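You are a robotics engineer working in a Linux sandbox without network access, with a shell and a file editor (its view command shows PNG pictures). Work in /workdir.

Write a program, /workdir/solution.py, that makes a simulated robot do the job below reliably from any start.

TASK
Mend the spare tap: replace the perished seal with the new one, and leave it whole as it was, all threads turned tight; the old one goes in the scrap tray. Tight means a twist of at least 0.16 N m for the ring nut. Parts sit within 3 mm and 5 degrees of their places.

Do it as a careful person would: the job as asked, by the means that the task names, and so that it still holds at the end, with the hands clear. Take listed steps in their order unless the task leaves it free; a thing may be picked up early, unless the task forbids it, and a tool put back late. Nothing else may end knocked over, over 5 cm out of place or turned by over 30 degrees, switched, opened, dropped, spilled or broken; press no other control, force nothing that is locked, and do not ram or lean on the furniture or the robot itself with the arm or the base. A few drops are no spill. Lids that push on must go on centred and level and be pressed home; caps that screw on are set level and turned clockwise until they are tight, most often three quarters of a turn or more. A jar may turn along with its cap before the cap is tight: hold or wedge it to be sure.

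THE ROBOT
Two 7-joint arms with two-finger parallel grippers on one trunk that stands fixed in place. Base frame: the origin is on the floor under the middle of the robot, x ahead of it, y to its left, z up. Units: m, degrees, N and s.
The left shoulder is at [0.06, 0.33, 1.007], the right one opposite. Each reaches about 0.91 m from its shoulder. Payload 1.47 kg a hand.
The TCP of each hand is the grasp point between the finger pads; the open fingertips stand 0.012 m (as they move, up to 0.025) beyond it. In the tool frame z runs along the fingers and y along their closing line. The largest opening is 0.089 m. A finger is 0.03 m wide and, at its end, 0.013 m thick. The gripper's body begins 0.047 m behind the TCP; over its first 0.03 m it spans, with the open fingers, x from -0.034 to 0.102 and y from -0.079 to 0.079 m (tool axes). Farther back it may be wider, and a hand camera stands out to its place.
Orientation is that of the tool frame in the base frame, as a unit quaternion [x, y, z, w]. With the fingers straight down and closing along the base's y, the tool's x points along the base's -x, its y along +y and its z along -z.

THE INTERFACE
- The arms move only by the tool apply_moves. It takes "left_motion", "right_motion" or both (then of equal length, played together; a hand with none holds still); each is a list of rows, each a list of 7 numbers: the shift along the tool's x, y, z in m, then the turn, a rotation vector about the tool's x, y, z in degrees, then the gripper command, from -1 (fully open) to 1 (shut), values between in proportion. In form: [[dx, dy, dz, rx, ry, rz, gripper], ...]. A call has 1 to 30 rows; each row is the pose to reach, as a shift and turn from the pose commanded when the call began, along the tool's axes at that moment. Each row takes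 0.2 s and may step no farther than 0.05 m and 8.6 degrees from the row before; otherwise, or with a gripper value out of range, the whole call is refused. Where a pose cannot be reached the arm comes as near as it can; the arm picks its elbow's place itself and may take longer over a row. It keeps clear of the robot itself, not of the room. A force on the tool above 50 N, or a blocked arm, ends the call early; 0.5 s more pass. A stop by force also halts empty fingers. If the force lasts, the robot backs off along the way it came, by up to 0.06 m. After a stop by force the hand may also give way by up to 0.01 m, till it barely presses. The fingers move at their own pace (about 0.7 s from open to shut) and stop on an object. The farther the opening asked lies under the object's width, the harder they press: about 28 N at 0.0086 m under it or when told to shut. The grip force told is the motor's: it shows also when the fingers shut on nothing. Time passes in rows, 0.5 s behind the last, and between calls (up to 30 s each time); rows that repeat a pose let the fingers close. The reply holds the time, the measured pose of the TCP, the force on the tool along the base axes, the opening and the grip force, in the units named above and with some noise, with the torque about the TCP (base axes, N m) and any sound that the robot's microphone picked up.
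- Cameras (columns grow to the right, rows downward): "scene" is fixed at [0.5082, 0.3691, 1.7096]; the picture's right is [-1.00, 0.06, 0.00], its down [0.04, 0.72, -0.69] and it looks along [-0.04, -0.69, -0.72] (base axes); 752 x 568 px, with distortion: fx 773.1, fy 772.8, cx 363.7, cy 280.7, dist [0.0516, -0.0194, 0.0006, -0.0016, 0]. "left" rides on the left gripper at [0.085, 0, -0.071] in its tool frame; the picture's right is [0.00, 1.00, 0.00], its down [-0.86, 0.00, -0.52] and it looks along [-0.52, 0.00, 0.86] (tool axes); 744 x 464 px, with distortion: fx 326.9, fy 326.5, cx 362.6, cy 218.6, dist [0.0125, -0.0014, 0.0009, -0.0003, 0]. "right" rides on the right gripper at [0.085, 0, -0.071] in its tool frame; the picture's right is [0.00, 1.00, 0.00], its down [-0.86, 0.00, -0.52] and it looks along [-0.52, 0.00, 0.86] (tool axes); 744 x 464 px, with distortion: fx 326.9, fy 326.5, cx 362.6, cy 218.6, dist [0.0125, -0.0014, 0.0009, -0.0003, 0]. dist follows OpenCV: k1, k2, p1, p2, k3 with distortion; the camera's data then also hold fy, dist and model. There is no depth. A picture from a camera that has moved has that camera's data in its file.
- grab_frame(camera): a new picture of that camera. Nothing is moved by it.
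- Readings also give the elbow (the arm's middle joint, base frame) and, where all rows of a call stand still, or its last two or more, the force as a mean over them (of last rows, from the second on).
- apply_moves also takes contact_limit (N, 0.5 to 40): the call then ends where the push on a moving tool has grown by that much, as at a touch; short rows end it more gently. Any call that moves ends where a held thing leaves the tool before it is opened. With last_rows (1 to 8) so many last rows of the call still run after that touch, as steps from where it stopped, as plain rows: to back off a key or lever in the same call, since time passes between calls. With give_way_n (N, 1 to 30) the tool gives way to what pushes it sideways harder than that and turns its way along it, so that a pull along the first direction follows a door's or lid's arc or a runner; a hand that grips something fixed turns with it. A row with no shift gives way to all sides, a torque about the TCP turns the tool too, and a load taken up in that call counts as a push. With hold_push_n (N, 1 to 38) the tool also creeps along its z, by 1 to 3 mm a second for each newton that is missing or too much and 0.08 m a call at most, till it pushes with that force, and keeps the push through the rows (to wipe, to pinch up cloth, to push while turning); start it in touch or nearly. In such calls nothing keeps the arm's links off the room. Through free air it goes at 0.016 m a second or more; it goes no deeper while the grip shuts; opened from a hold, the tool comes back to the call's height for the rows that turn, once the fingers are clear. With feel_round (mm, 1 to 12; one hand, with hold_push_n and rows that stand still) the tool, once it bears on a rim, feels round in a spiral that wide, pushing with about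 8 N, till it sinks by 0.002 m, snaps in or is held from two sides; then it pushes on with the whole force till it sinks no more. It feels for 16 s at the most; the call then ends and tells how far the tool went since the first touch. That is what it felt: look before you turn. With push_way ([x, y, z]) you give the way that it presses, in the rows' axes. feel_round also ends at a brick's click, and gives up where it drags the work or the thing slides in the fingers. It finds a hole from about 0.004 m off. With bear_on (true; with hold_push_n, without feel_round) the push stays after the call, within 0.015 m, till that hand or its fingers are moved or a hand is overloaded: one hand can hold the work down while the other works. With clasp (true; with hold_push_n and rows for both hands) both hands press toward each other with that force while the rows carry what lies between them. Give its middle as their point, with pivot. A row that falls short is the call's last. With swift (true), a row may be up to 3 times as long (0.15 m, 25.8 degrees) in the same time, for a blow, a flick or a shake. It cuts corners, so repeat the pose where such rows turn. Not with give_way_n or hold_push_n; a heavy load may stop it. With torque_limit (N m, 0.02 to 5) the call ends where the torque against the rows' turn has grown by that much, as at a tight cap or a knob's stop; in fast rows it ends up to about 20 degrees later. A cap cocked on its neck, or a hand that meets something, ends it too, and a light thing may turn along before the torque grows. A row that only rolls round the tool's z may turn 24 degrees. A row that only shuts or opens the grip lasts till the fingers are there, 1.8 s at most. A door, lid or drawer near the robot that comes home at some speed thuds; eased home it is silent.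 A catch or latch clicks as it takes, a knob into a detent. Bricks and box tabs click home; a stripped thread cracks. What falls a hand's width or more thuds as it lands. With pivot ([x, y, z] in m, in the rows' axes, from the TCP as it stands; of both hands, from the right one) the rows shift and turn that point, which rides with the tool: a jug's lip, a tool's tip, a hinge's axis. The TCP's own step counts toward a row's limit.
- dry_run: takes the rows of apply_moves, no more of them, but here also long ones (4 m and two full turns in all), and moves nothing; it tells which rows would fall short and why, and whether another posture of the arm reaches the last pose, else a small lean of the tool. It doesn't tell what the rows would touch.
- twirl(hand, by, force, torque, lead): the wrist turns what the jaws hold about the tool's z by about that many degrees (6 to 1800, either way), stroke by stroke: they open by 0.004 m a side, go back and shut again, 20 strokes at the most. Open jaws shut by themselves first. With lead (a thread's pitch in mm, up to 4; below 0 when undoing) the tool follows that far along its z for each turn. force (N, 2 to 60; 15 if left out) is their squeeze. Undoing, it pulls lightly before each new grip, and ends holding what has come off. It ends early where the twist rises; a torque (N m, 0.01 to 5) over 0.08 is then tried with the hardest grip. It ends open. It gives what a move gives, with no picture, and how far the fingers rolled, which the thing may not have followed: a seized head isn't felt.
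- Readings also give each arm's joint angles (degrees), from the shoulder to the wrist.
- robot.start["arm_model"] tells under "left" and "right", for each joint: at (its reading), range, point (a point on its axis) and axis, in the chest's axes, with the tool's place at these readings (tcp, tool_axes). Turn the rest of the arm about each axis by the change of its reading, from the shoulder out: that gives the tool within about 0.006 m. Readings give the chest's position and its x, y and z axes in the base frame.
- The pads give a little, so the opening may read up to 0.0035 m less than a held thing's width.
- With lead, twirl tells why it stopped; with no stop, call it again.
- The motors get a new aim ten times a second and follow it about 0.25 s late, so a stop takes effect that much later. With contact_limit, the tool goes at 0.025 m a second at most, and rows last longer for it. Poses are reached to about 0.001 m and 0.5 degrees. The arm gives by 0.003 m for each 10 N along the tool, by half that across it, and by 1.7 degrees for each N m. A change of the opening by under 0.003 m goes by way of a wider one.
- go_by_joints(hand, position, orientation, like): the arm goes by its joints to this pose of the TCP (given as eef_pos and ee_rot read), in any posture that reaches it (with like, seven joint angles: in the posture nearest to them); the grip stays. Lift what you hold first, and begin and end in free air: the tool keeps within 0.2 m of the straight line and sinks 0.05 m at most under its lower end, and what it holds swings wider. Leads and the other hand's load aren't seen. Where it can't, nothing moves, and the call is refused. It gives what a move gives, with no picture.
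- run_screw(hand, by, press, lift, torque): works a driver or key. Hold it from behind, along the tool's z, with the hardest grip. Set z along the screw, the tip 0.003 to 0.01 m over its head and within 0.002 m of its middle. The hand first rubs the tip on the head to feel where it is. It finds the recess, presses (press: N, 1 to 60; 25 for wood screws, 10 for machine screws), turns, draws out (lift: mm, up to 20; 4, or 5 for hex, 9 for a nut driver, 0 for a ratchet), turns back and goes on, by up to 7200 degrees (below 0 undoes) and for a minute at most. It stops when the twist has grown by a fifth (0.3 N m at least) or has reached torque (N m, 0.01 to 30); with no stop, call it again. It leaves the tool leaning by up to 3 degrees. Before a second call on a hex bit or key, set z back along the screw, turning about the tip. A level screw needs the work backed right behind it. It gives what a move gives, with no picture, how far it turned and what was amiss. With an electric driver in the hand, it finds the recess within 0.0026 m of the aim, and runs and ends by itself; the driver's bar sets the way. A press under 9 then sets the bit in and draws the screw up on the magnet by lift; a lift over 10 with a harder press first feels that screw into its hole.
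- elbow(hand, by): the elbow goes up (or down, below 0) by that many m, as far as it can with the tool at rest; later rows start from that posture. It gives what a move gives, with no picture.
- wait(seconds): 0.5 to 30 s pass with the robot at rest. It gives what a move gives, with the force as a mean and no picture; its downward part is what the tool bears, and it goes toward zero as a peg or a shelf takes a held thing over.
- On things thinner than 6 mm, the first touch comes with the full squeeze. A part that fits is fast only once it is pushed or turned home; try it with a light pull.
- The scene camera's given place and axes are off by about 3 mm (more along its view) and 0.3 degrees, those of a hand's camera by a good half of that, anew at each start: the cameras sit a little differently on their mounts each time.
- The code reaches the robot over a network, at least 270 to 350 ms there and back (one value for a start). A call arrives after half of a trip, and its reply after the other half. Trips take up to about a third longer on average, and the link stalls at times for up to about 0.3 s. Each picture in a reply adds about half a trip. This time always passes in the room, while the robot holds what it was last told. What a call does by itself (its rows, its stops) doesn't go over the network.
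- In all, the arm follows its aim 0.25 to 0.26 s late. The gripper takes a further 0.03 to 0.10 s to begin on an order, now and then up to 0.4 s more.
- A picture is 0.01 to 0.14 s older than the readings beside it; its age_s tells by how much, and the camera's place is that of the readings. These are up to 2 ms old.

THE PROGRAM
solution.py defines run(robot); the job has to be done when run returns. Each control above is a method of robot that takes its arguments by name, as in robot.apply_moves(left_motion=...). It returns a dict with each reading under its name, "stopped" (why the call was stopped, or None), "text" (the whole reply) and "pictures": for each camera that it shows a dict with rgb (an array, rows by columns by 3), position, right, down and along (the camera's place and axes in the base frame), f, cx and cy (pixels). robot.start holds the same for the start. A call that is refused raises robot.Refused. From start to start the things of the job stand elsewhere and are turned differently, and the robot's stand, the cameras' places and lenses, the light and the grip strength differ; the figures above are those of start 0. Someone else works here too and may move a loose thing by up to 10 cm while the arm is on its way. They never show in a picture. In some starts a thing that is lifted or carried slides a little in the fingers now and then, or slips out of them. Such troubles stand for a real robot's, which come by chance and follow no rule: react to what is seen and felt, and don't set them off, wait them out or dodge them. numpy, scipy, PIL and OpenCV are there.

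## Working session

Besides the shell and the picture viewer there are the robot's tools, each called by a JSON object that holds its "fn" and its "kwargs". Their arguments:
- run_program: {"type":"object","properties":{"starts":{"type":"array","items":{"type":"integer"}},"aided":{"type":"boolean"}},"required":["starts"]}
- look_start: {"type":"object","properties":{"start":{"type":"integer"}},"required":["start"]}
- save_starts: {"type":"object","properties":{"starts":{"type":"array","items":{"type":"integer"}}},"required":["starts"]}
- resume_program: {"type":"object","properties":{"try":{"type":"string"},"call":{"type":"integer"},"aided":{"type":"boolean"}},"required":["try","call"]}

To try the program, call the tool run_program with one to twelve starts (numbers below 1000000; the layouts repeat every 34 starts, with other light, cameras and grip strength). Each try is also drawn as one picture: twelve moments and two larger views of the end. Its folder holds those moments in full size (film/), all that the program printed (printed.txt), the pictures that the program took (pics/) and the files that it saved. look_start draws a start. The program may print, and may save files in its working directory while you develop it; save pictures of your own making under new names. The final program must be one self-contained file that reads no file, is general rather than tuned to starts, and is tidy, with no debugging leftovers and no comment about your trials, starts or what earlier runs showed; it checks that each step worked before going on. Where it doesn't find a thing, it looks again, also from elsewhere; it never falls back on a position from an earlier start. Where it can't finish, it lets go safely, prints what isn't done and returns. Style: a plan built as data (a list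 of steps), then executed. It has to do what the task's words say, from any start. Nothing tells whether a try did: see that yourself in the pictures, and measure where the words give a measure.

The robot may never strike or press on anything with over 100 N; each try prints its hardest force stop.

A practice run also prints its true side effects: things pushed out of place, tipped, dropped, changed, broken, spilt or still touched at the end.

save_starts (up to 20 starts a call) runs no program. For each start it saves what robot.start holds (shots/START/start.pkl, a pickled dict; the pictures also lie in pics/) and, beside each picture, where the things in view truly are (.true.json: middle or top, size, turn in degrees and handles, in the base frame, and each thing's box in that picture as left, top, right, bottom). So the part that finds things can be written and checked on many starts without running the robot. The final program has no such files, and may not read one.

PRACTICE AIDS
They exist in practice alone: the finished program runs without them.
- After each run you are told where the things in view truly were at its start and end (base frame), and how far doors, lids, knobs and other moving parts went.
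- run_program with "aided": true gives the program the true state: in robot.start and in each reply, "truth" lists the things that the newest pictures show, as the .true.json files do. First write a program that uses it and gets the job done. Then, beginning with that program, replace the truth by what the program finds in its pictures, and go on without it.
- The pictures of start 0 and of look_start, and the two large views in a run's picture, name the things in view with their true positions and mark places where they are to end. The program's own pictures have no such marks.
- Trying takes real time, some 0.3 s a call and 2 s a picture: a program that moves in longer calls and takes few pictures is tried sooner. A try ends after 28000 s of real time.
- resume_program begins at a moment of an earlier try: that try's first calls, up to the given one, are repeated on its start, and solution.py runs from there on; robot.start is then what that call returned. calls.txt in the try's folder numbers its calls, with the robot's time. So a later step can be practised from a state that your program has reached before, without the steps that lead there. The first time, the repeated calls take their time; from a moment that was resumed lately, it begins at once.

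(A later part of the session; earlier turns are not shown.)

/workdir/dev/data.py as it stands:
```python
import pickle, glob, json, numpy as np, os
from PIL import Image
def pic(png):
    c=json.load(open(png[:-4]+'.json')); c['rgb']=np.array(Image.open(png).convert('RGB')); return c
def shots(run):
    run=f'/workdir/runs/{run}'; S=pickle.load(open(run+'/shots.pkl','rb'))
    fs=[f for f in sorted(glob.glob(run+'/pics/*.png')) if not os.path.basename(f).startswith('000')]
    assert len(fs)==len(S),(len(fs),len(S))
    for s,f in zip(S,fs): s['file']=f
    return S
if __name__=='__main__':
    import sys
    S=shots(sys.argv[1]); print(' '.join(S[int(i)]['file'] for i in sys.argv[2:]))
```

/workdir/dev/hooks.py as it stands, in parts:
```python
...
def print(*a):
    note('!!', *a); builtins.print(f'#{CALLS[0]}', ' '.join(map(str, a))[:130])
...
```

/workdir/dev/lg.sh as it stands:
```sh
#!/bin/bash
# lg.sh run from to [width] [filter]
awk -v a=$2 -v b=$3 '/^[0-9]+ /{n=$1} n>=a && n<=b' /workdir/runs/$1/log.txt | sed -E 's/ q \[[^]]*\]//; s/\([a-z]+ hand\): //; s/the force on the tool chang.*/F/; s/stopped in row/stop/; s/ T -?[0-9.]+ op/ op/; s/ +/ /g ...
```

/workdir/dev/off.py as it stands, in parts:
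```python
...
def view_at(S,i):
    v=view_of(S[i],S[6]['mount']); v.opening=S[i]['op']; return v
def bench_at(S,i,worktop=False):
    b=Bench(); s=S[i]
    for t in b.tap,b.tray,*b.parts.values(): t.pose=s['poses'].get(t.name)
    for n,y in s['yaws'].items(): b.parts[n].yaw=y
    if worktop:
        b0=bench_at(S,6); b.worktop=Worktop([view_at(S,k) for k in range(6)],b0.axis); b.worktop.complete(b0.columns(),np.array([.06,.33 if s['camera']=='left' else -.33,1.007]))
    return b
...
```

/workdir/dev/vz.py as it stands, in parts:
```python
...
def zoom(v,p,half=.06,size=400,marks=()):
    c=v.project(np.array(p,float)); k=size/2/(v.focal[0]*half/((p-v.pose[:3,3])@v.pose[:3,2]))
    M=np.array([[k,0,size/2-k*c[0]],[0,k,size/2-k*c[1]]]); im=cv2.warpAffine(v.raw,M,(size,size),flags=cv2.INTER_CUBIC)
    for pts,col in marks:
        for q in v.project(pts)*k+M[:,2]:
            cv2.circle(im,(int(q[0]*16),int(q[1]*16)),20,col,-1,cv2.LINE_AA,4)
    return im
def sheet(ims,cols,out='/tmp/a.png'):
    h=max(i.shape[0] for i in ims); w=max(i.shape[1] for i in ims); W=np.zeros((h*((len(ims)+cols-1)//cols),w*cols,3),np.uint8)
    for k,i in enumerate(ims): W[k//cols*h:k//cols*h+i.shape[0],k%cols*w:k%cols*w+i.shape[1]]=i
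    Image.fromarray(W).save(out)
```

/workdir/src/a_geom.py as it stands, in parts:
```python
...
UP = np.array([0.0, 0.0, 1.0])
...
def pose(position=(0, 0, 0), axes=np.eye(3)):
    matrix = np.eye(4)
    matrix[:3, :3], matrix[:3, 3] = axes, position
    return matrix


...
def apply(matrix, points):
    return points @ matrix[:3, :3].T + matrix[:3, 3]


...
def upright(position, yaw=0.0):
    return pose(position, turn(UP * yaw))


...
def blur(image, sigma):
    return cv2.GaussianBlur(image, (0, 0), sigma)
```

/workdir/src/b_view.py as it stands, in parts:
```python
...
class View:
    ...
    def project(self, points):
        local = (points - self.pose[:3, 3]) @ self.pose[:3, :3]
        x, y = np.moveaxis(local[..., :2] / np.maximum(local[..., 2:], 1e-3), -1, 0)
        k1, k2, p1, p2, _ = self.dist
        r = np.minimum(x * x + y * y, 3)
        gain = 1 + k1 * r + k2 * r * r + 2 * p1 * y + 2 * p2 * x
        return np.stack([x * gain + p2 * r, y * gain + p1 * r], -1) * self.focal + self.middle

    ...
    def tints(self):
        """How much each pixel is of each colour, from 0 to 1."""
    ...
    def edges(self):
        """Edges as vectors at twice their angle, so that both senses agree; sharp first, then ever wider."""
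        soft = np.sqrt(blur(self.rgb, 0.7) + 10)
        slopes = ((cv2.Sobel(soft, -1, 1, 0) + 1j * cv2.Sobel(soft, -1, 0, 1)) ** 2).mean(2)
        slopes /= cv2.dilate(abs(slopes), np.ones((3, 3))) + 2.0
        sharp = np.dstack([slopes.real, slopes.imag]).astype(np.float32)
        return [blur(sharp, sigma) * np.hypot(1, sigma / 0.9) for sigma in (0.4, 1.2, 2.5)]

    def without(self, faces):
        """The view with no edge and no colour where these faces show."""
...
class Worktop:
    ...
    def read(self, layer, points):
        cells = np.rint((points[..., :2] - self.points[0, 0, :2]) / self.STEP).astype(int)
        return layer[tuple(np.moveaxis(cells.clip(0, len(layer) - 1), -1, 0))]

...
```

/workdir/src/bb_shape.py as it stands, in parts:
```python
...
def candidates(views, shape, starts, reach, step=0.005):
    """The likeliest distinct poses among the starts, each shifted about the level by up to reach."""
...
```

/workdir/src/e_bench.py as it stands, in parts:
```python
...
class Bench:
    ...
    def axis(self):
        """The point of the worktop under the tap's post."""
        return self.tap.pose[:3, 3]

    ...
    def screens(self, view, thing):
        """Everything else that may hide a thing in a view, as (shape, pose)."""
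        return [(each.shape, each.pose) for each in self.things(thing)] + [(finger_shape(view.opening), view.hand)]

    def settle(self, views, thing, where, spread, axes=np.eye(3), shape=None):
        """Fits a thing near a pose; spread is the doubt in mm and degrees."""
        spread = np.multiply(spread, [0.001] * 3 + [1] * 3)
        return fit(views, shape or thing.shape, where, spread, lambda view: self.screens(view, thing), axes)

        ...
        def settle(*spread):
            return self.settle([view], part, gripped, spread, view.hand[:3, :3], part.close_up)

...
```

```bash
cd /workdir && for r in 175 180 183; do echo == $r; grep -E "STEP|INDUCED|aim |touches|hold |!!|feel|felt| hfp " runs/038_start$r/log.txt | cut -c1-110 | awk '/STEP/{printf "\n%s |",$0; next}{gsub(/  +/," "); printf "%s;",substr($0,1,75)}'; echo; done
```

```text
== 175

STEP look the bench over 0 |
STEP take the handle off 0 | hold handle [-0.8 0.2 -0.7] [0. 0. 0.5] False;
STEP take the shroud off 0 | hold shroud [-0.1 0.4 -0.1] [-0. -0. 0.] False;
STEP undo the ring nut 0 | hold ring nut [-0.6 0.5 0.1] [ 0. -0. -0.] False;
STEP take the slip ring off 0 | hold slip ring [ 1.4 0.4 -1.4] [-0. 0. -0.] False;
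STEP take the spout off 0 |INDUCED skew [-1.3378 -0.5618 0. ]; hold spout [-0.9 0.5 0.1] [-0. -0. -0.4] False;
STEP again on spout 0 | hold spout [-0.3 0.8 0.4] [-0. -0. 0.5] False; hold spout [-0.2 0.8 0.2] [-0. 0. 0.1] False;INDUCED aim [0.3713 0.1874 0. ]; aim [ -0.6 -0.1 107.5];145 [403] 2 hfp [ 0.5378 -0.0045 1.012 ] y-87 l0 F [-1. -0. 0.2] T -0.11 op; aim [ 0.3 0. -0.5];
STEP again off spout 0 |INDUCED skew [0.8573 0.7244 0. ]; hold spout [0.2 0.7 0.4] [ 0. -0. 0.4] False;
STEP again on spout 0 | hold spout [-0.1 -0.1 0.4] [-0. 0. 0.1] False; hold spout [-0. -0. 0.1] [-0. 0. 0.1] False;INDUCED aim [ 0.3236 -0.8953 0. ]; aim [ -0.1 0.7 108.1];179 [485] 2 hfp [ 0.5396 -0.0036 1.0113] y-90 l1 F [ 0. 0.5 -1.5] T 0.0 op ; aim [ 0. 0.1 -0.7];
STEP again off spout 0 |INDUCED skew [-0.0054 1.1397 0. ]; hold spout [-0.1 0.6 0. ] [-0. 0. -0.1] False;
STEP put the old seal in the scrap tray 0 |INDUCED skew [-0.4027 -1.7134 0. ]; hold old seal [ 0.2 0.4 -0.3] [-0. -0. -0.] False;
STEP fit the new seal 0 | hold new seal [-0.8 0.4 0.5] [ 0. 0. -0.] False; hold new seal [-0.8 0.2 0.4] [ 0. 0. -0.] False;INDUCED aim [ 1.6864 -0.7998 0. ]; aim [ 0.7 0.3 72.1];232 [612] 2 hfp [ 0.5414 -0.0596 1.0211] y45 l0 F [-0.4 0.4 1.6] T -0.02 op; aim [-0.3 0. -3.7];
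STEP put the spout back 0 | hold spout [-0.4 1. 1.2] [0. 0. 1.2] False; hold spout [-0.3 1. 1.1] [ 0. -0. -0.1] False;INDUCED aim [ 1.4606 -0.5993 0. ]; aim [ -0.4 0.4 107.8];251 [659] 2 hfp [ 0.5403 -0.0046 1.0133] y-90 l0 F [-0.2 0.2 -1.6] T -0.05 ; aim [ 0.1 -0.2 -0.4];
STEP put the slip ring back 0 | hold slip ring [-0.3 0.4 0.6] [ 0. 0. -0.] False; hold slip ring [0.2 0.3 0.1] [ 0. -0. 0.] False;INDUCED aim [0.0954 1.8737 0. ]; aim [-0.3 -0.5 66.1]; aim [ 0.3 -1.6 0.9];
STEP put the ring nut back 0 | hold ring nut [-0.6 0.4 -0.3] [ 0. -0. 0.] False; hold ring nut [-0.6 0.3 -0.2] [ 0. 0. -0.] False;INDUCED aim [0.7578 1.623 0. ]; aim [ 0. 0.4 47.2];287 [747] 2 hfp [ 0.541 -0.0594 1.0533] y30 l1 F [-0.3 -1.2 3. ] T 0.0 op 0; aim [ 0. 0. -0.3];
STEP turn the ring nut tight 0 |
STEP see that the spout points as before 0 |
STEP put the shroud back 0 | hold shroud [-0.7 0.4 0.1] [-0. -0. 0.] False; hold shroud [-0.7 0.4 0. ] [ 0. 0. -0.] False;INDUCED aim [-0.5547 0.92 0. ]; aim [ 0.7 1. 54.9]; aim [ 0.1 -1.3 0.1];
STEP put the handle back 0 | hold handle [ 0.6 0.3 -0.5] [-0. 0. -0.4] False; hold handle [-0.1 0.1 -0.7] [ 0. 0. -0.3] False;INDUCED aim [-1.6939 -0.6131 0. ]; aim [-0.5 0.1 22.8];379 [964] 2 hfp [ 0.5395 -0.06 1.0798] y180 l0 F [2. 0. 3.8] T -0.04 op 0.0; aim [0. 0. 0.7];
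STEP see that the handle points as before 0 |
STEP see that the old seal is still in the tray 0 |
STEP take the hand away 0 |!! The tap is mended.;
== 180

STEP look the bench over 0 |
STEP take the handle off 0 | hold handle [-0.4 0.4 -0.3] [-0. 0. -0.] False;
STEP take the shroud off 0 | hold shroud [-0.7 0.3 -0.3] [-0. -0. -0.] False;
STEP undo the ring nut 0 | hold ring nut [-0.4 0.5 -0.2] [ 0. 0. -0.] False;
STEP take the slip ring off 0 | hold slip ring [ 1.1 0.4 -1.2] [ 0. -0. -0.] False;
STEP take the spout off 0 |INDUCED skew [-1.0887 -0.5639 0. ];!! Setback (take the spout off): stopped in row 12 (right hand): the held t;
STEP take the spout off 1 | hold spout [-0.1 0.8 -0.6] [-0. 0. 1.8] False;
STEP again on spout 0 | hold spout [ 0.5 -0. 0.3] [-0. -0. 0.7] False; hold spout [0.4 0.1 0.4] [-0. 0. 1.] False;INDUCED aim [-0.6458 -0.2246 0. ]; aim [ -0.4 -0.2 107.7];160 [450] 2 hfp [ 0.5902 -0.0033 1.01 ] y-95 l11 F [0.4 0.6 0.6] T 0.0 op 0; aim [ 0.1 0. -1.9];
STEP again off spout 0 |INDUCED skew [0.4776 0.9789 0. ];!! Setback (again off spout): stopped in row 9 (right hand): the held thing;
STEP again off spout 1 | hold spout [ 0.2 0.8 -0.4] [-0. -0. 0.8] False;
STEP put the old seal in the scrap tray 0 |INDUCED skew [-0.4307 1.4069 0. ]; hold old seal [1.1 0.4 0.4] [-0. -0. -0.] False;
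STEP fit the new seal 0 | hold new seal [-0.4 0.3 0.3] [ 0. 0. -0.] False; hold new seal [-0.4 0.1 0.3] [-0. -0. 0.] False;INDUCED aim [ 0.4283 -0.5197 0. ]; aim [ 0.4 0.3 71.8]; aim [-0.3 0.2 -3.5];
STEP put the spout back 0 | hold spout [-0. 1.2 -0.2] [-0. 0. 1.1] False; hold spout [-0.1 1.3 0. ] [0. 0. 1.7] False;INDUCED aim [-0.7005 -0.4892 0. ]; aim [ -0.2 0.9 107.7];244 [659] 2 hfp [ 0.5856 -0.0049 1.0108] y-91 l11 F [ 0.8 2.6 -1.2] T 0.03 ; aim [ 0. 0. -0.8];
STEP put the slip ring back 0 | hold slip ring [0. 0.4 0.6] [ 0. -0. 0.] False; hold slip ring [0. 0.3 0.7] [-0. 0. 0.] False;INDUCED aim [-1.1461 0.712 0. ]; aim [ 0.3 -0.1 65.3];263 [710] 2 hfp [ 0.5895 -0.0603 1.0356] y45 l0 F [ 0.4 -0.6 2.7] T 0.02 op; aim [0. 0. 0.5];
STEP put the ring nut back 0 | hold ring nut [-0.1 0.3 -0.1] [ 0. 0. -0.] False; hold ring nut [ 0. 0.3 -0.2] [-0. 0. -0.] False;INDUCED aim [ 0.4434 -0.7311 0. ]; aim [ 0.5 -0. 47.6]; aim [-1.3 0.6 -0.4];
STEP turn the ring nut tight 0 |
STEP see that the spout points as before 0 |
STEP put the shroud back 0 | hold shroud [0. 0.3 0.1] [-0. 0. -0.] False; hold shroud [0.1 0.3 0.1] [-0. 0. -0.] False;INDUCED aim [0.4867 0.8822 0. ]; aim [-0.2 -0.3 55.7]; aim [-0.2 -1. 0.4];
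STEP put the handle back 0 | hold handle [-0.9 0.4 0.9] [-0. -0. -0.6] False; hold handle [0.9 0.4 0.8] [-0. -0. -4.6] False;INDUCED aim [0.0346 0.6343 0. ]; aim [-0.3 -0.5 23. ];370 [963] 2 hfp [ 0.5877 -0.0597 1.083 ] y175 l0 F [-2.9 -0.5 4.4] T -0.05 ; aim [0. 0. 2.3];
STEP see that the handle points as before 0 |
STEP see that the old seal is still in the tray 0 |
STEP take the hand away 0 |!! The tap is mended.;
== 183

STEP look the bench over 0 |
STEP take the handle off 0 | hold handle [-1.5 0.2 -0.5] [ 0. 0. -0.] False;
STEP take the shroud off 0 | hold shroud [ 0.1 0.2 -0.5] [ 0. 0. -0.] False;
STEP undo the ring nut 0 | hold ring nut [-0.7 0.3 -0.3] [ 0. -0. -0.] False;
STEP take the slip ring off 0 | hold slip ring [ 1.5 0.1 -1.8] [ 0. -0. 0.] False;
STEP take the spout off 0 | hold spout [-0.6 0.4 -0.1] [ 0. 0. -0.3] False;
STEP put the old seal in the scrap tray 0 | touches [ 0.1253 -0.6804]; touches [0.2067 0.1101]; touches [ 1.2925 -0.2599]; touches [ 1.2135 -0.1716]; hold old seal [ 0.1 0.3 -0.1] [ 0. -0. 0.] False;
STEP fit the new seal 0 | hold new seal [0.1 0.2 0.3] [-0. -0. 0.] False; hold new seal [0.3 0.1 0.1] [0. 0. 0.] False; aim [ 0.1 0.5 72.6];184 [492] 2 hfp [ 0.4892 -0.1109 1.0214] y28 l2 F [0.3 0.2 2.8] T -0.03 op ; aim [ 0. 0. -4.7];
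STEP put the spout back 0 | hold spout [-0.1 0.7 0.6] [0. 0. 0.4] False; hold spout [0. 0.8 1. ] [-0. 0. 0.1] False; aim [ 1.2 -0.2 106.5];202 [556] 2 hfp [ 0.4889 -0.0537 1.0116] y-89 l1 F [-0.3 0.3 0.1] T -0.06 o; aim [ 0. 0. -0.8];
STEP put the slip ring back 0 | hold slip ring [-0.4 0.1 1. ] [ 0. 0. -0.] False; hold slip ring [-0.5 0.1 1.1] [0. 0. 0.] False; aim [-1. -1.5 64.8];220 [607] 2 hfp [ 0.4899 -0.1096 1.0362] y75 l0 F [-1.5 -1.5 2.5] T -0.04 o; aim [0. 0. 1.2];
STEP put the ring nut back 0 | hold ring nut [-0.3 0.2 2.6] [-0. -0. -0.] False; hold ring nut [-0.4 0.2 2.7] [-0. -0. -0.] False; aim [-1.1 -0.6 47.6];238 [654] 2 hfp [ 0.489 -0.111 1.0573] y30 l1 F [-0.9 0. 3.3] T -0.05 op 0.; aim [ 0. 0. -0.7];
STEP turn the ring nut tight 0 |
STEP see that the spout points as before 0 |
STEP put the shroud back 0 | hold shroud [-0.2 0. 0. ] [-0. 0. -0.] False; hold shroud [ 0.1 -0. -0.3] [ 0. -0. -0.] False; aim [ 1.3 -1.2 55.6]; aim [-0.1 0.1 0.9];
STEP put the handle back 0 | hold handle [0.1 0.3 0.3] [ 0. -0. -0.9] False; hold handle [0.7 0.2 0.4] [-0. 0. -1.3] False; aim [ 0.9 0.2 24.1]; aim [-0.2 -0.3 0.3];
STEP see that the handle points as before 0 |
STEP see that the old seal is still in the tray 0 |!! Setback (see that the old seal is still in the tray): the old seal is no;
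STEP see that the old seal is still in the tray 1 | hold old seal [-4.4 0.1 -3.8] [-0. -0. -0.] False;
STEP take the hand away 0 |!! The tap is mended.;
```

```bash
cd /workdir && cat dev/vz.py; ls runs/038_start183/pics | sed -n '1,4p;112,130p' | tr '\n' ' '; dev/lg.sh 038_start183 140 172 170
```

```text
import sys; sys.path.insert(0,'/workdir/dev')
from data import *
import glob as _g
exec(''.join(open(f).read() for f in sorted(_g.glob('/workdir/src/*.py'))))
np.set_printoptions(precision=4,suppress=True,linewidth=200)
def view_of(s, mount=None):
    v=View(pic(s['file'])); v.raw=pic(s['file'])['rgb']
    if s.get('hand') is not None: v.given=s['hand']@s['nominal']
    v.pose=v.given@(s['mount'] if mount is None else mount)
    if s['nominal'] is not None: v.hand=v.given@np.linalg.inv(s['nominal'])
    return v
class Lazy(View):
    def __init__(s,shot,mount,nominal):
        c=json.load(open(shot['file'][:-4]+'.json')); s.file=shot['file']; s.mount=mount
        s.given=pose(c['position'],np.transpose([c['right'],c['down'],c['along']])); s.pose=s.given@mount
        s.focal=np.array([c['f'],c['fy']]); s.middle=np.array([c['cx'],c['cy']]); s.dist=c['dist']; s.hand=s.given@np.linalg.inv(nominal)
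        s.shade=np.broadcast_to(0,(464,744))
    @property
    def raw(s): return pic(s.file)['rgb']
    @property
    def rgb(s): return View(pic(s.file)).rgb
    def drop(s): s.__dict__.pop('edges',None); s.__dict__.pop('tints',None)
def plane(v,o,a,b,ar,br,res,g=0.01):
    A=np.arange(*ar,res); B=np.arange(br[1],br[0],-res)
    P=np.array(o)+A[None,:,None]*np.array(a)+B[:,None,None]*np.array(b)
    im=cv2.remap(v.raw,v.project(P).astype(np.float32),None,cv2.INTER_CUBIC)
    for t in np.arange(np.ceil(ar[0]/g)*g,ar[1]-res,g):
        x=int(round((t-ar[0])/res)); im[::5,x]=(0,255,0); cv2.putText(im,f'{t*1000:.0f}',(x+1,10),0,.35,(255,0,255))
    for t in np.arange(np.ceil(br[0]/g)*g+g,br[1],g):
        y=int(round((br[1]-t)/res)); im[y,::5]=(0,255,0); cv2.putText(im,f'{t*1000:.0f}',(0,y-1),0,.35,(255,0,255))
    return im
def zoom(v,p,half=.06,size=400,marks=()):
    c=v.project(np.array(p,float)); k=size/2/(v.focal[0]*half/((p-v.pose[:3,3])@v.pose[:3,2]))
    M=np.array([[k,0,size/2-k*c[0]],[0,k,size/2-k*c[1]]]); im=cv2.warpAffine(v.raw,M,(size,size),flags=cv2.INTER_CUBIC)
    for pts,col in marks:
        for q in v.project(pts)*k+M[:,2]:
            cv2.circle(im,(int(q[0]*16),int(q[1]*16)),20,col,-1,cv2.LINE_AA,4)
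    return im
def sheet(ims,cols,out='/tmp/a.png'):
    h=max(i.shape[0] for i in ims); w=max(i.shape[1] for i in ims); W=np.zeros((h*((len(ims)+cols-1)//cols),w*cols,3),np.uint8)
    for k,i in enumerate(ims): W[k//cols*h:k//cols*h+i.shape[0],k%cols*w:k%cols*w+i.shape[1]]=i
    Image.fromarray(W).save(out)
000_left.json 000_left.png 000_right.json 000_right.png 380_right.png 383_right.json 383_right.png 386_right.json 386_right.png 388_right.json 388_right.png 389_right.json 389_right.png 391_right.json 391_right.png 393_right.json 393_right.png 396_right.json 396_right.png 400_right.json 400_right.png 405_right.json 405_right.png 140 1 [0.4807 -0.1083 0.9873] y-15 l55 F [0.1 0.1 1.6] op 0.0477
141 30 c [0.4806 -0.1083 0.9873] y-15 l55 F [1. -0.3 1.4] op 0.0477 stop 2 F
142 6 c [0.4809 -0.1085 0.9873] y-15 l55 F [-0.3 0.4 0.9] op 0.0477 stop 4 F
143 9 c [0.4811 -0.1085 0.9873] y-15 l55 F [0.1 -0.2 -0.4] op 0.0477 stop 2 F
144 9 c [0.4804 -0.108 0.9873] y-15 l55 F [0.2 0. 2.8] op 0.0477 stop 3 F
 touches [0.1253 -0.6804]
145 3 [0.4804 -0.108 0.9873] y-15 l55 F [0. -0. 2.2] op 0.0477
146 9 c [0.4804 -0.1079 0.9873] y-15 l55 F [-0.3 -0.2 2.7] op 0.0477 stop 3 F
147 9 c [0.4804 -0.108 0.9873] y-15 l55 F [0.8 0.3 1.3] op 0.0477 stop 2 F
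 touches [0.2067 0.1101]
148 3 [0.4804 -0.108 0.9873] y-15 l55 F [0.2 -0.2 0.6] op 0.0477
149 30 c [0.4806 -0.1083 0.9915] y-15 l55 F [0.4 -0.4 0.3] op 0.0477 stop 4 F
150 30 c [0.4806 -0.1082 1.0142] y-15 l55 F [-0.2 0.1 -0.2] op 0.0477 stop 9 F
151 30 c [0.4807 -0.1083 1.0139] y-15 l55 F [0.3 0.6 -0.7] op 0.0477 stop 2 F
152 5 c [0.4807 -0.1083 1.0114] y-15 l55 F [0.6 0.7 -0.1] op 0.0477
153 9 c [0.4819 -0.1083 1.0115] y-15 l55 F [-0.8 0.3 -0.4] op 0.0477 stop 4 F
154 10 c [0.4804 -0.1079 1.0115] y-15 l55 F [0.2 0.4 0.] op 0.0477 stop 3 F
 touches [1.2925 -0.2599]
155 3 [0.4814 -0.1085 1.0115] y-15 l55 F [-0.2 0. -0.4] op 0.0477
156 9 c [0.4816 -0.1072 1.0113] y-15 l55 F [-1.2 -0.4 -0.3] op 0.0477 stop 5 F
157 10 c [0.4811 -0.1085 1.0115] y-15 l55 F [-0.4 0.4 -1.2] op 0.0477 stop 5 F
 touches [1.2135 -0.1716]
158 3 [0.4814 -0.1077 1.0105] y-15 l55 F [0. 0.4 -0.1] op 0.0477
159 30 c [0.4816 -0.1089 1.1003] y-15 l55 F [0. -0.5 0.2] op 0.0477
160 3 c [0.4808 -0.1076 1.1034] y-15 l55 F [0.2 -0. -0.2] op 0.0477
161 p22 sight old seal [0.4895 -0.1103 1.0758] t0 y0.1 [0.56 0.43 1. 0.73] err [-0.5 -0.2 -0.2] T0
 hold old seal [0.1 0.3 -0.1] [0. -0. 0.] False
162 0 hpol [0.4809 -0.1078 1.103] y-15 l55 F [0.4 -1.3 -0.2] op 0.0477
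163 22 [0.5689 -0.2704 1.0145] y15 l25 F [-0.2 -0. -0.2] op 0.0477
164 p23 sight scrap tray [0.5614 -0.2728 0.8999] t0 y102.9 [0.8 0.98 0.62 1.17] err [0.4 0.2 -0.1] T0
165 4 [0.5674 -0.2706 1.0146] y15 l25 F [-0. 0.1 -0.] op 0.0477
166 3 [0.5663 -0.2699 0.9636] y15 l25 F [0.2 0.1 0.3] op 0.0477
167 9 c [0.567 -0.2706 0.9438] y15 l25 F [-0.1 0.6 -0.5] op 0.0477 stop 8 F
168 1 [0.5669 -0.2707 0.9438] y15 l25 F [0.2 0.3 0.3] op 0.0619
169 6 [0.5683 -0.2729 1.0054] y15 l25 F [-0.3 -0.1 0.] op 0.0619
170 p24 sight old seal [0.5587 -0.2724 0.9038] t0 y0.0 [0.59 0.64 0.96 0.84] err [-0.3 -0.4 -0.2] T0
STEP fit the new seal 0
171 0 hpol [0.5675 -0.2721 1.0048] y15 l25 F [-0.1 0.3 0.] op 0.0619
172 9 [0.4293 -0.3718 1.0024] y-0 l0 F [-0.4 -0.4 0.1] op 0.0656
```

```bash
cd /workdir && grep -E "^(13[6-9]|14[0-4]|149|15[01]) " runs/038_start183/log.txt | cut -c1-260; grep -E "^ *14[01]\b" runs/038_start183/calls.txt | cut -c1-400; cat > /tmp/v.py <<'EOF'
exec(open('/workdir/dev/off.py').read())
S=shots('038_start183'); ims=[]
for i in 24,55,56,58,59,60,62,66:
    v=view_at(S,i); c=np.array(S[i]['truth']['perished seal']['centre'])
    ims.append(zoom(v,c,.085,380))
sheet(ims,4)
EOF
python3 /tmp/v.py
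```

```text
136 pic 21
137 [373] 4  [ 0.4814 -0.1084  1.1013] y-15 l55 F [ 0.2 -0.2 -0. ] T 0.03 op 0.0655 q [ 20 -23  20 134 -54  45  87]
138 [375] 3  [ 0.4807 -0.1091  1.0327] y-15 l55 F [-0.1  0.2 -0.1] T 0.0 op 0.0655 q [ 16 -20  23 140 -63  40 100]
139 [378] 14 c [ 0.4808 -0.1089  0.9866] y-15 l55 F [-0.  -0.2  0.2] T -0.01 op 0.0655 q [ 14 -15  26 142 -72  39 110]
140 [380] 1  [ 0.4807 -0.1083  0.9873] y-15 l55 F [0.1 0.1 1.6] T -0.02 op 0.0477 q [ 14 -15  26 142 -71  39 110]
141 [382] 30 c [ 0.4806 -0.1083  0.9873] y-15 l55 F [ 1.  -0.3  1.4] T 0.0 op 0.0477 q [ 14 -15  26 142 -71  39 110] stopped in row 2 (right hand): the force on the tool changed by as muc
142 [383] 6 c [ 0.4809 -0.1085  0.9873] y-15 l55 F [-0.3  0.4  0.9] T -0.01 op 0.0477 q [ 14 -15  26 142 -71  39 110] stopped in row 4 (right hand): the force on the tool changed by as muc
143 [385] 9 c [ 0.4811 -0.1085  0.9873] y-15 l55 F [ 0.1 -0.2 -0.4] T -0.02 op 0.0477 q [ 14 -15  25 142 -71  39 110] stopped in row 2 (right hand): the force on the tool changed by as muc
144 [386] 9 c [ 0.4804 -0.108   0.9873] y-15 l55 F [0.2 0.  2.8] T 0.01 op 0.0477 q [ 14 -15  26 142 -71  39 110] stopped in row 3 (right hand): the force on the tool changed by as muc
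149 [393] 30 c [ 0.4806 -0.1083  0.9915] y-15 l55 F [ 0.4 -0.4  0.3] T 0.03 op 0.0477 q [ 15 -15  25 142 -70  39 109] stopped in row 4 (right hand): the force on the tool changed by as muc
150 [396] 30 c [ 0.4806 -0.1082  1.0142] y-15 l55 F [-0.2  0.1 -0.2] T 0.02 op 0.0477 q [ 16 -18  24 141 -66  40 104] stopped in row 9 (right hand): the force on the tool changed by as muc
151 [398] 30 c [ 0.4807 -0.1083  1.0139] y-15 l55 F [ 0.3  0.6 -0.7] T 0.03 op 0.0477 q [ 16 -18  24 141 -66  40 104] stopped in row 2 (right hand): the force on the tool changed by as muc
140 380.3 s apply_moves
141 381.6 s apply_moves
```

View /tmp/a.png

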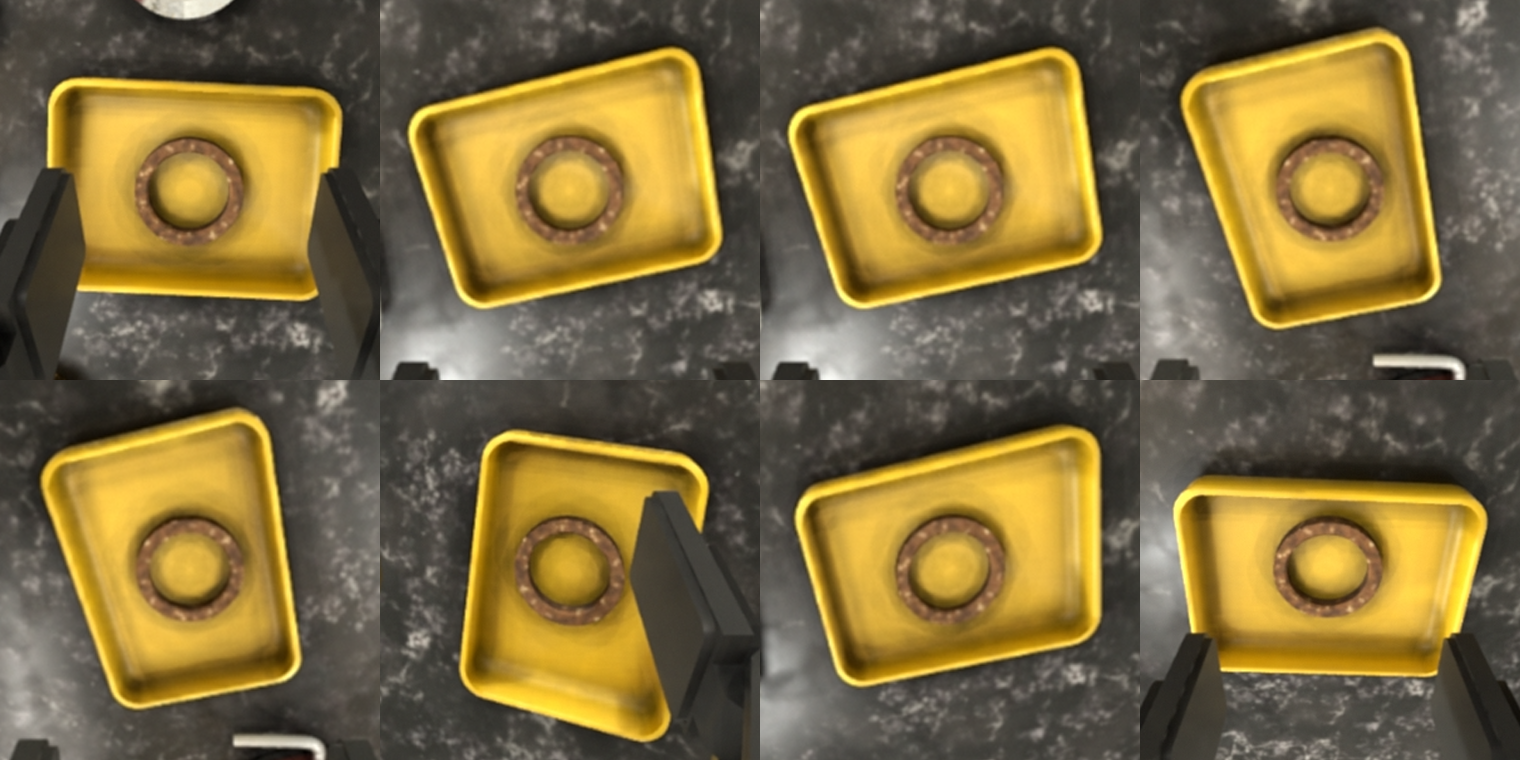

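```bash
cd /workdir && cat > /tmp/v.py <<'EOF'
exec(open('/workdir/dev/off.py').read())
S=shots('038_start183'); ims=[]
for i in 24,56,58,62:
    v=view_at(S,i); c=np.array(S[i]['truth']['perished seal']['centre']); b=bench_at(S,56); p=b.parts['old seal']
    print(i,p.pose[:3,3],c)
    s=b.settle([v],p,upright(c-UP*.004),[.5,.5,.5,0,0,0]); print('  true',s.pose[:3,3],s.edges,s.colour,s.visible)
    faces=np.concatenate([apply(w,sh.faces) for sh,w in b.screens(v,p)]); w=v.without(faces[faces[...,2].max(1)>b.axis[2]+.007])
    print('  cand',[(x[:3,3]-c).round(4) for x in islice(candidates([w],p.shape,[p.pose],.008,.002),2)])
    ims.append(zoom(v,c,.085,380)); raw=v.raw
    v.raw=np.repeat((v.tints['brown']*255).astype(np.uint8)[...,None],3,2); ims.append(zoom(v,c,.085,380))
    v.raw=np.repeat((np.linalg.norm(w.edges[2],axis=2)*200).clip(0,255).astype(np.uint8)[...,None],3,2); ims.append(zoom(v,c,.085,380))
    for q in c+[0.021,0,.004],c+[0,.021,.004],c+[0,0,-.004],c+[0,.03,-.004],c+[0.04,.0,.004]:
        x,y=np.rint(v.project(q)).astype(int); print('   ',blur(v.rgb,1)[y,x].round(),end='')
    print()
sheet(ims,6)
EOF
python3 /tmp/v.py
```

```text
24 [ 0.5587 -0.2724  0.9038] [ 0.559 -0.272  0.908]
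  true [ 0.5588 -0.2713  0.9041] 0.5938161288005046 0.6471406197049228 0.9999999999981278
  cand [array([-0.0003, -0.0004, -0.0042])]
    [128.  96.  71.]    [135. 103.  75.]    [230. 194.  81.]    [198. 167.  78.]    [185. 154.  63.]
56 [ 0.5587 -0.2724  0.9038] [ 0.559 -0.272  0.908]
  true [ 0.5588 -0.2712  0.9041] 0.5124237378810687 0.6509760076333552 0.9999999999975606
  cand [array([-0.0003, -0.0004, -0.0042])]
    [138. 101.  76.]    [133.  98.  71.]    [239. 202.  85.]    [202. 170.  76.]    [210. 176.  77.]
58 [ 0.5587 -0.2724  0.9038] [ 0.559 -0.272  0.908]
  true [ 0.5593 -0.2724  0.904 ] 0.5917964509622626 0.7251899142206788 0.9619551368110899
  cand [array([ 0.0017, -0.0004, -0.0042])]
    [127.  93.  68.]    [140. 104.  71.]    [234. 196.  81.]    [191. 160.  73.]    [211. 178.  89.]
62 [ 0.5587 -0.2724  0.9038] [ 0.559 -0.272  0.908]
  true [ 0.5588 -0.2713  0.9044] 0.6265969555449344 0.670265878948299 0.9999999999976913
  cand [array([-0.0003, -0.0004, -0.0042])]
    [130.  96.  72.]    [135. 102.  74.]    [230. 192.  77.]    [197. 165.  68.]    [204. 171.  70.]
```

View /tmp/a.png

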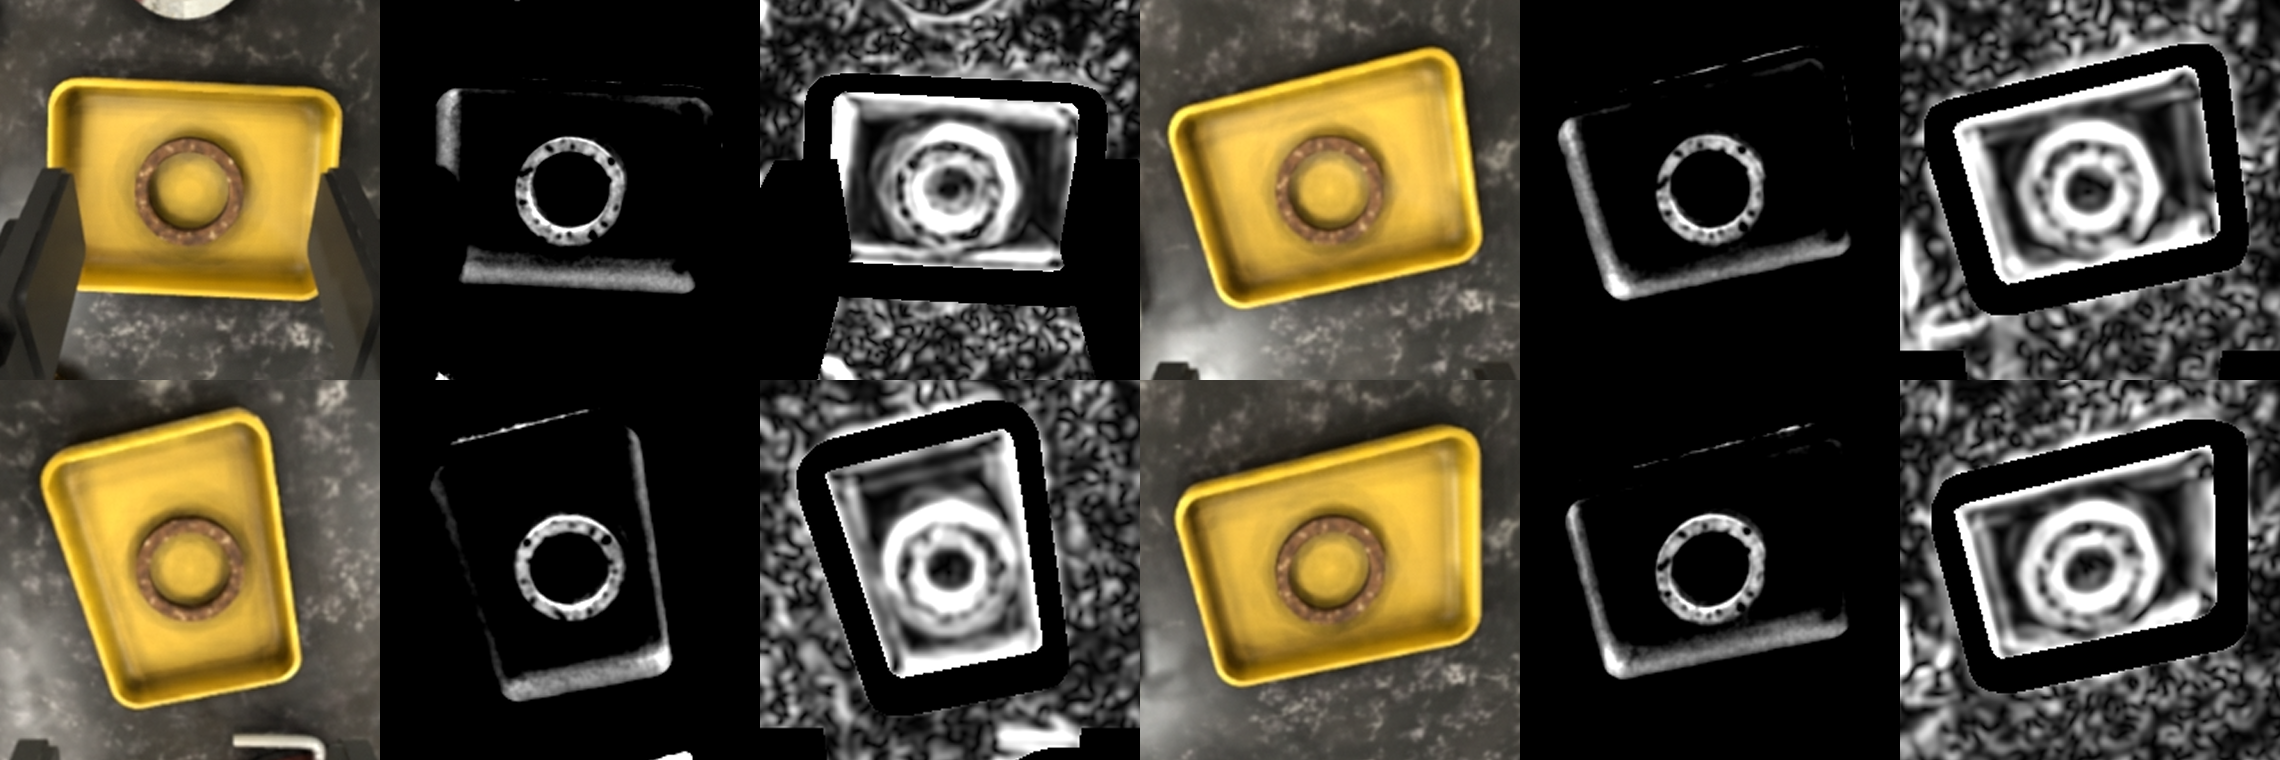

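```bash
cd /workdir && cat dev/tseek.py; cat dev/data.py; for r in runs/0{17,18,19,20,21,22,29,38}_*; do echo -n "$r:$(ls $r/pics 2>/dev/null | wc -l) "; done
```

```text
exec(open('/workdir/dev/shp.py').read())
import time
def note(*a): pass
def note_post(b,shift,s): POST[:]=[shift,s]
POST=[]
def note_sighting(t,s):
    LAST[:]=[0,0,np.zeros(3),0,0,np.zeros(4)] if s is None else [0,0,s.pose[:3,3],round(tilt_of(s.pose)),0,np.round([s.edges,s.colour,s.visible,s.merit],2)]
LAST=[]
def bench_for(s):
    b=Bench(); b.tap.pose=s['tap']; b.tray.pose=s['tray']
    for n,P in s['poses'].items(): b.parts[n].pose=P; b.parts[n].yaw=bearing(s['tap'][:3,0])+90*(n=='handle')
    s['view'].opening=s['op']; return b
if __name__=='__main__':
  for r in sys.argv[2:]:
    S=timeline(r)
    for s in S: s['view'].opening=s['op']
    if sys.argv[1]=='stock':
        t=time.time(); V=[view_of(s,S[6]['mount']) for s in S[:6]]
        for v,s in zip(V,S): v.hand=s['view'].hand; v.opening=.089
        b=Bench(); b.take_stock(V,S[0]['tap'][:3,3]+[.006,-.005,0])
        print(r,(b.axis-S[0]['tap'][:3,3])*1e3,b.parts['spout'].yaw,b.parts['handle'].yaw,b.tray.pose[:3,3],bearing(b.tray.pose[:3,0]),S[5]['tray'][:2,3],bearing(S[5]['tray'][:3,0]),(b.parts['new seal'].pose-S[5]['poses']['new seal'])[:3,3]*1e3,round(time.time()-t))
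    if sys.argv[1]=='confirm':
        for i,s in enumerate(S):
            k,n,P=s['label']
            if k!='locate': continue
            b=bench_for(s); p=b.parts[n]; T=p.pose.copy(); t=time.time()
            if s['kind'][n]=='table': p.pose=pose([.003,-.002,0])@T
            ok=b.confirm([s['view']],p); line=f"{i} {n} {s['kind'][n]} {ok} {((LAST[2]-T[:3,3])*1e3).round(1)} {LAST[3]} {LAST[5]} {time.time()-t:.0f}s"
            if s['kind'][n]=='table':   # absent from the post, or from a bare spot
                p.pose=pose(s['view'].hand[:3,1]*[.05,.05,0])@T; b.confirm([s['view']],p); line+=f' | absent {LAST[5]}'
            print(line,flush=True); s['view'].drop()
    if sys.argv[1]=='seek':
        V=[view_of(s,S[6]['mount']) for s in S[:6]]; b=bench_for(S[5]); W=Worktop(V,b.axis); W.complete(b.columns(),np.array([.06,-.33,1.007])); del V
        for i,s in enumerate(S):
            v=s['view']
            if s['label'][0]!='locate' or i%2: continue
            c=v.pose[:3,3]+(v.pose[:3,2]-.2*v.pose[:3,1])*((.9-v.pose[2,3])/(v.pose[:3,2]-.2*v.pose[:3,1])[2]); out=[]
            for n in PARTS:
                b=bench_for(s); b.worktop=W; p=b.parts[n]; T=p.pose.copy(); t=time.time()
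                there=s['kind'][n] in('table','tipped') and abs(p.middle-c)[:2].max()<.13 and v.shows(p.middle)
                if not there and (i%6 or s['kind'][n]=='table' and v.shows(p.middle)): continue
                ok=b.seek([v],p,c,.13); e=np.linalg.norm(LAST[2]-T[:3,3])*1e3
                out.append(f"{'+' if there else '-'}{n}:{LAST[5]}"+(f' e{e:.0f} t{LAST[3]}' if there or ok else '')+(' !!' if ok!=there else ''))
            print(i,*out,flush=True); v.drop()
import pickle, glob, json, numpy as np, os
from PIL import Image
def pic(png):
    c=json.load(open(png[:-4]+'.json')); c['rgb']=np.array(Image.open(png).convert('RGB')); return c
def shots(run):
    run=f'/workdir/runs/{run}'; S=pickle.load(open(run+'/shots.pkl','rb'))
    fs=[f for f in sorted(glob.glob(run+'/pics/*.png')) if not os.path.basename(f).startswith('000')]
    assert len(fs)==len(S),(len(fs),len(S))
    for s,f in zip(S,fs): s['file']=f
    return S
if __name__=='__main__':
    import sys
    S=shots(sys.argv[1]); print(' '.join(S[int(i)]['file'] for i in sys.argv[2:]))
runs/017_start100:0 runs/017_start58:0 runs/017_start67:0 runs/018_start101:0 runs/018_start108:0 runs/018_start134:0 runs/019_start139:0 runs/019_start142:0 runs/019_start160:0 runs/020_start141:0 runs/020_start143:0 runs/021_start145:0 runs/021_start147:0 runs/022_start149:224 runs/022_start150:168 runs/029_start171:204 runs/029_start172:166 runs/038_start175:148 runs/038_start180:150 runs/038_start183:140 
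```

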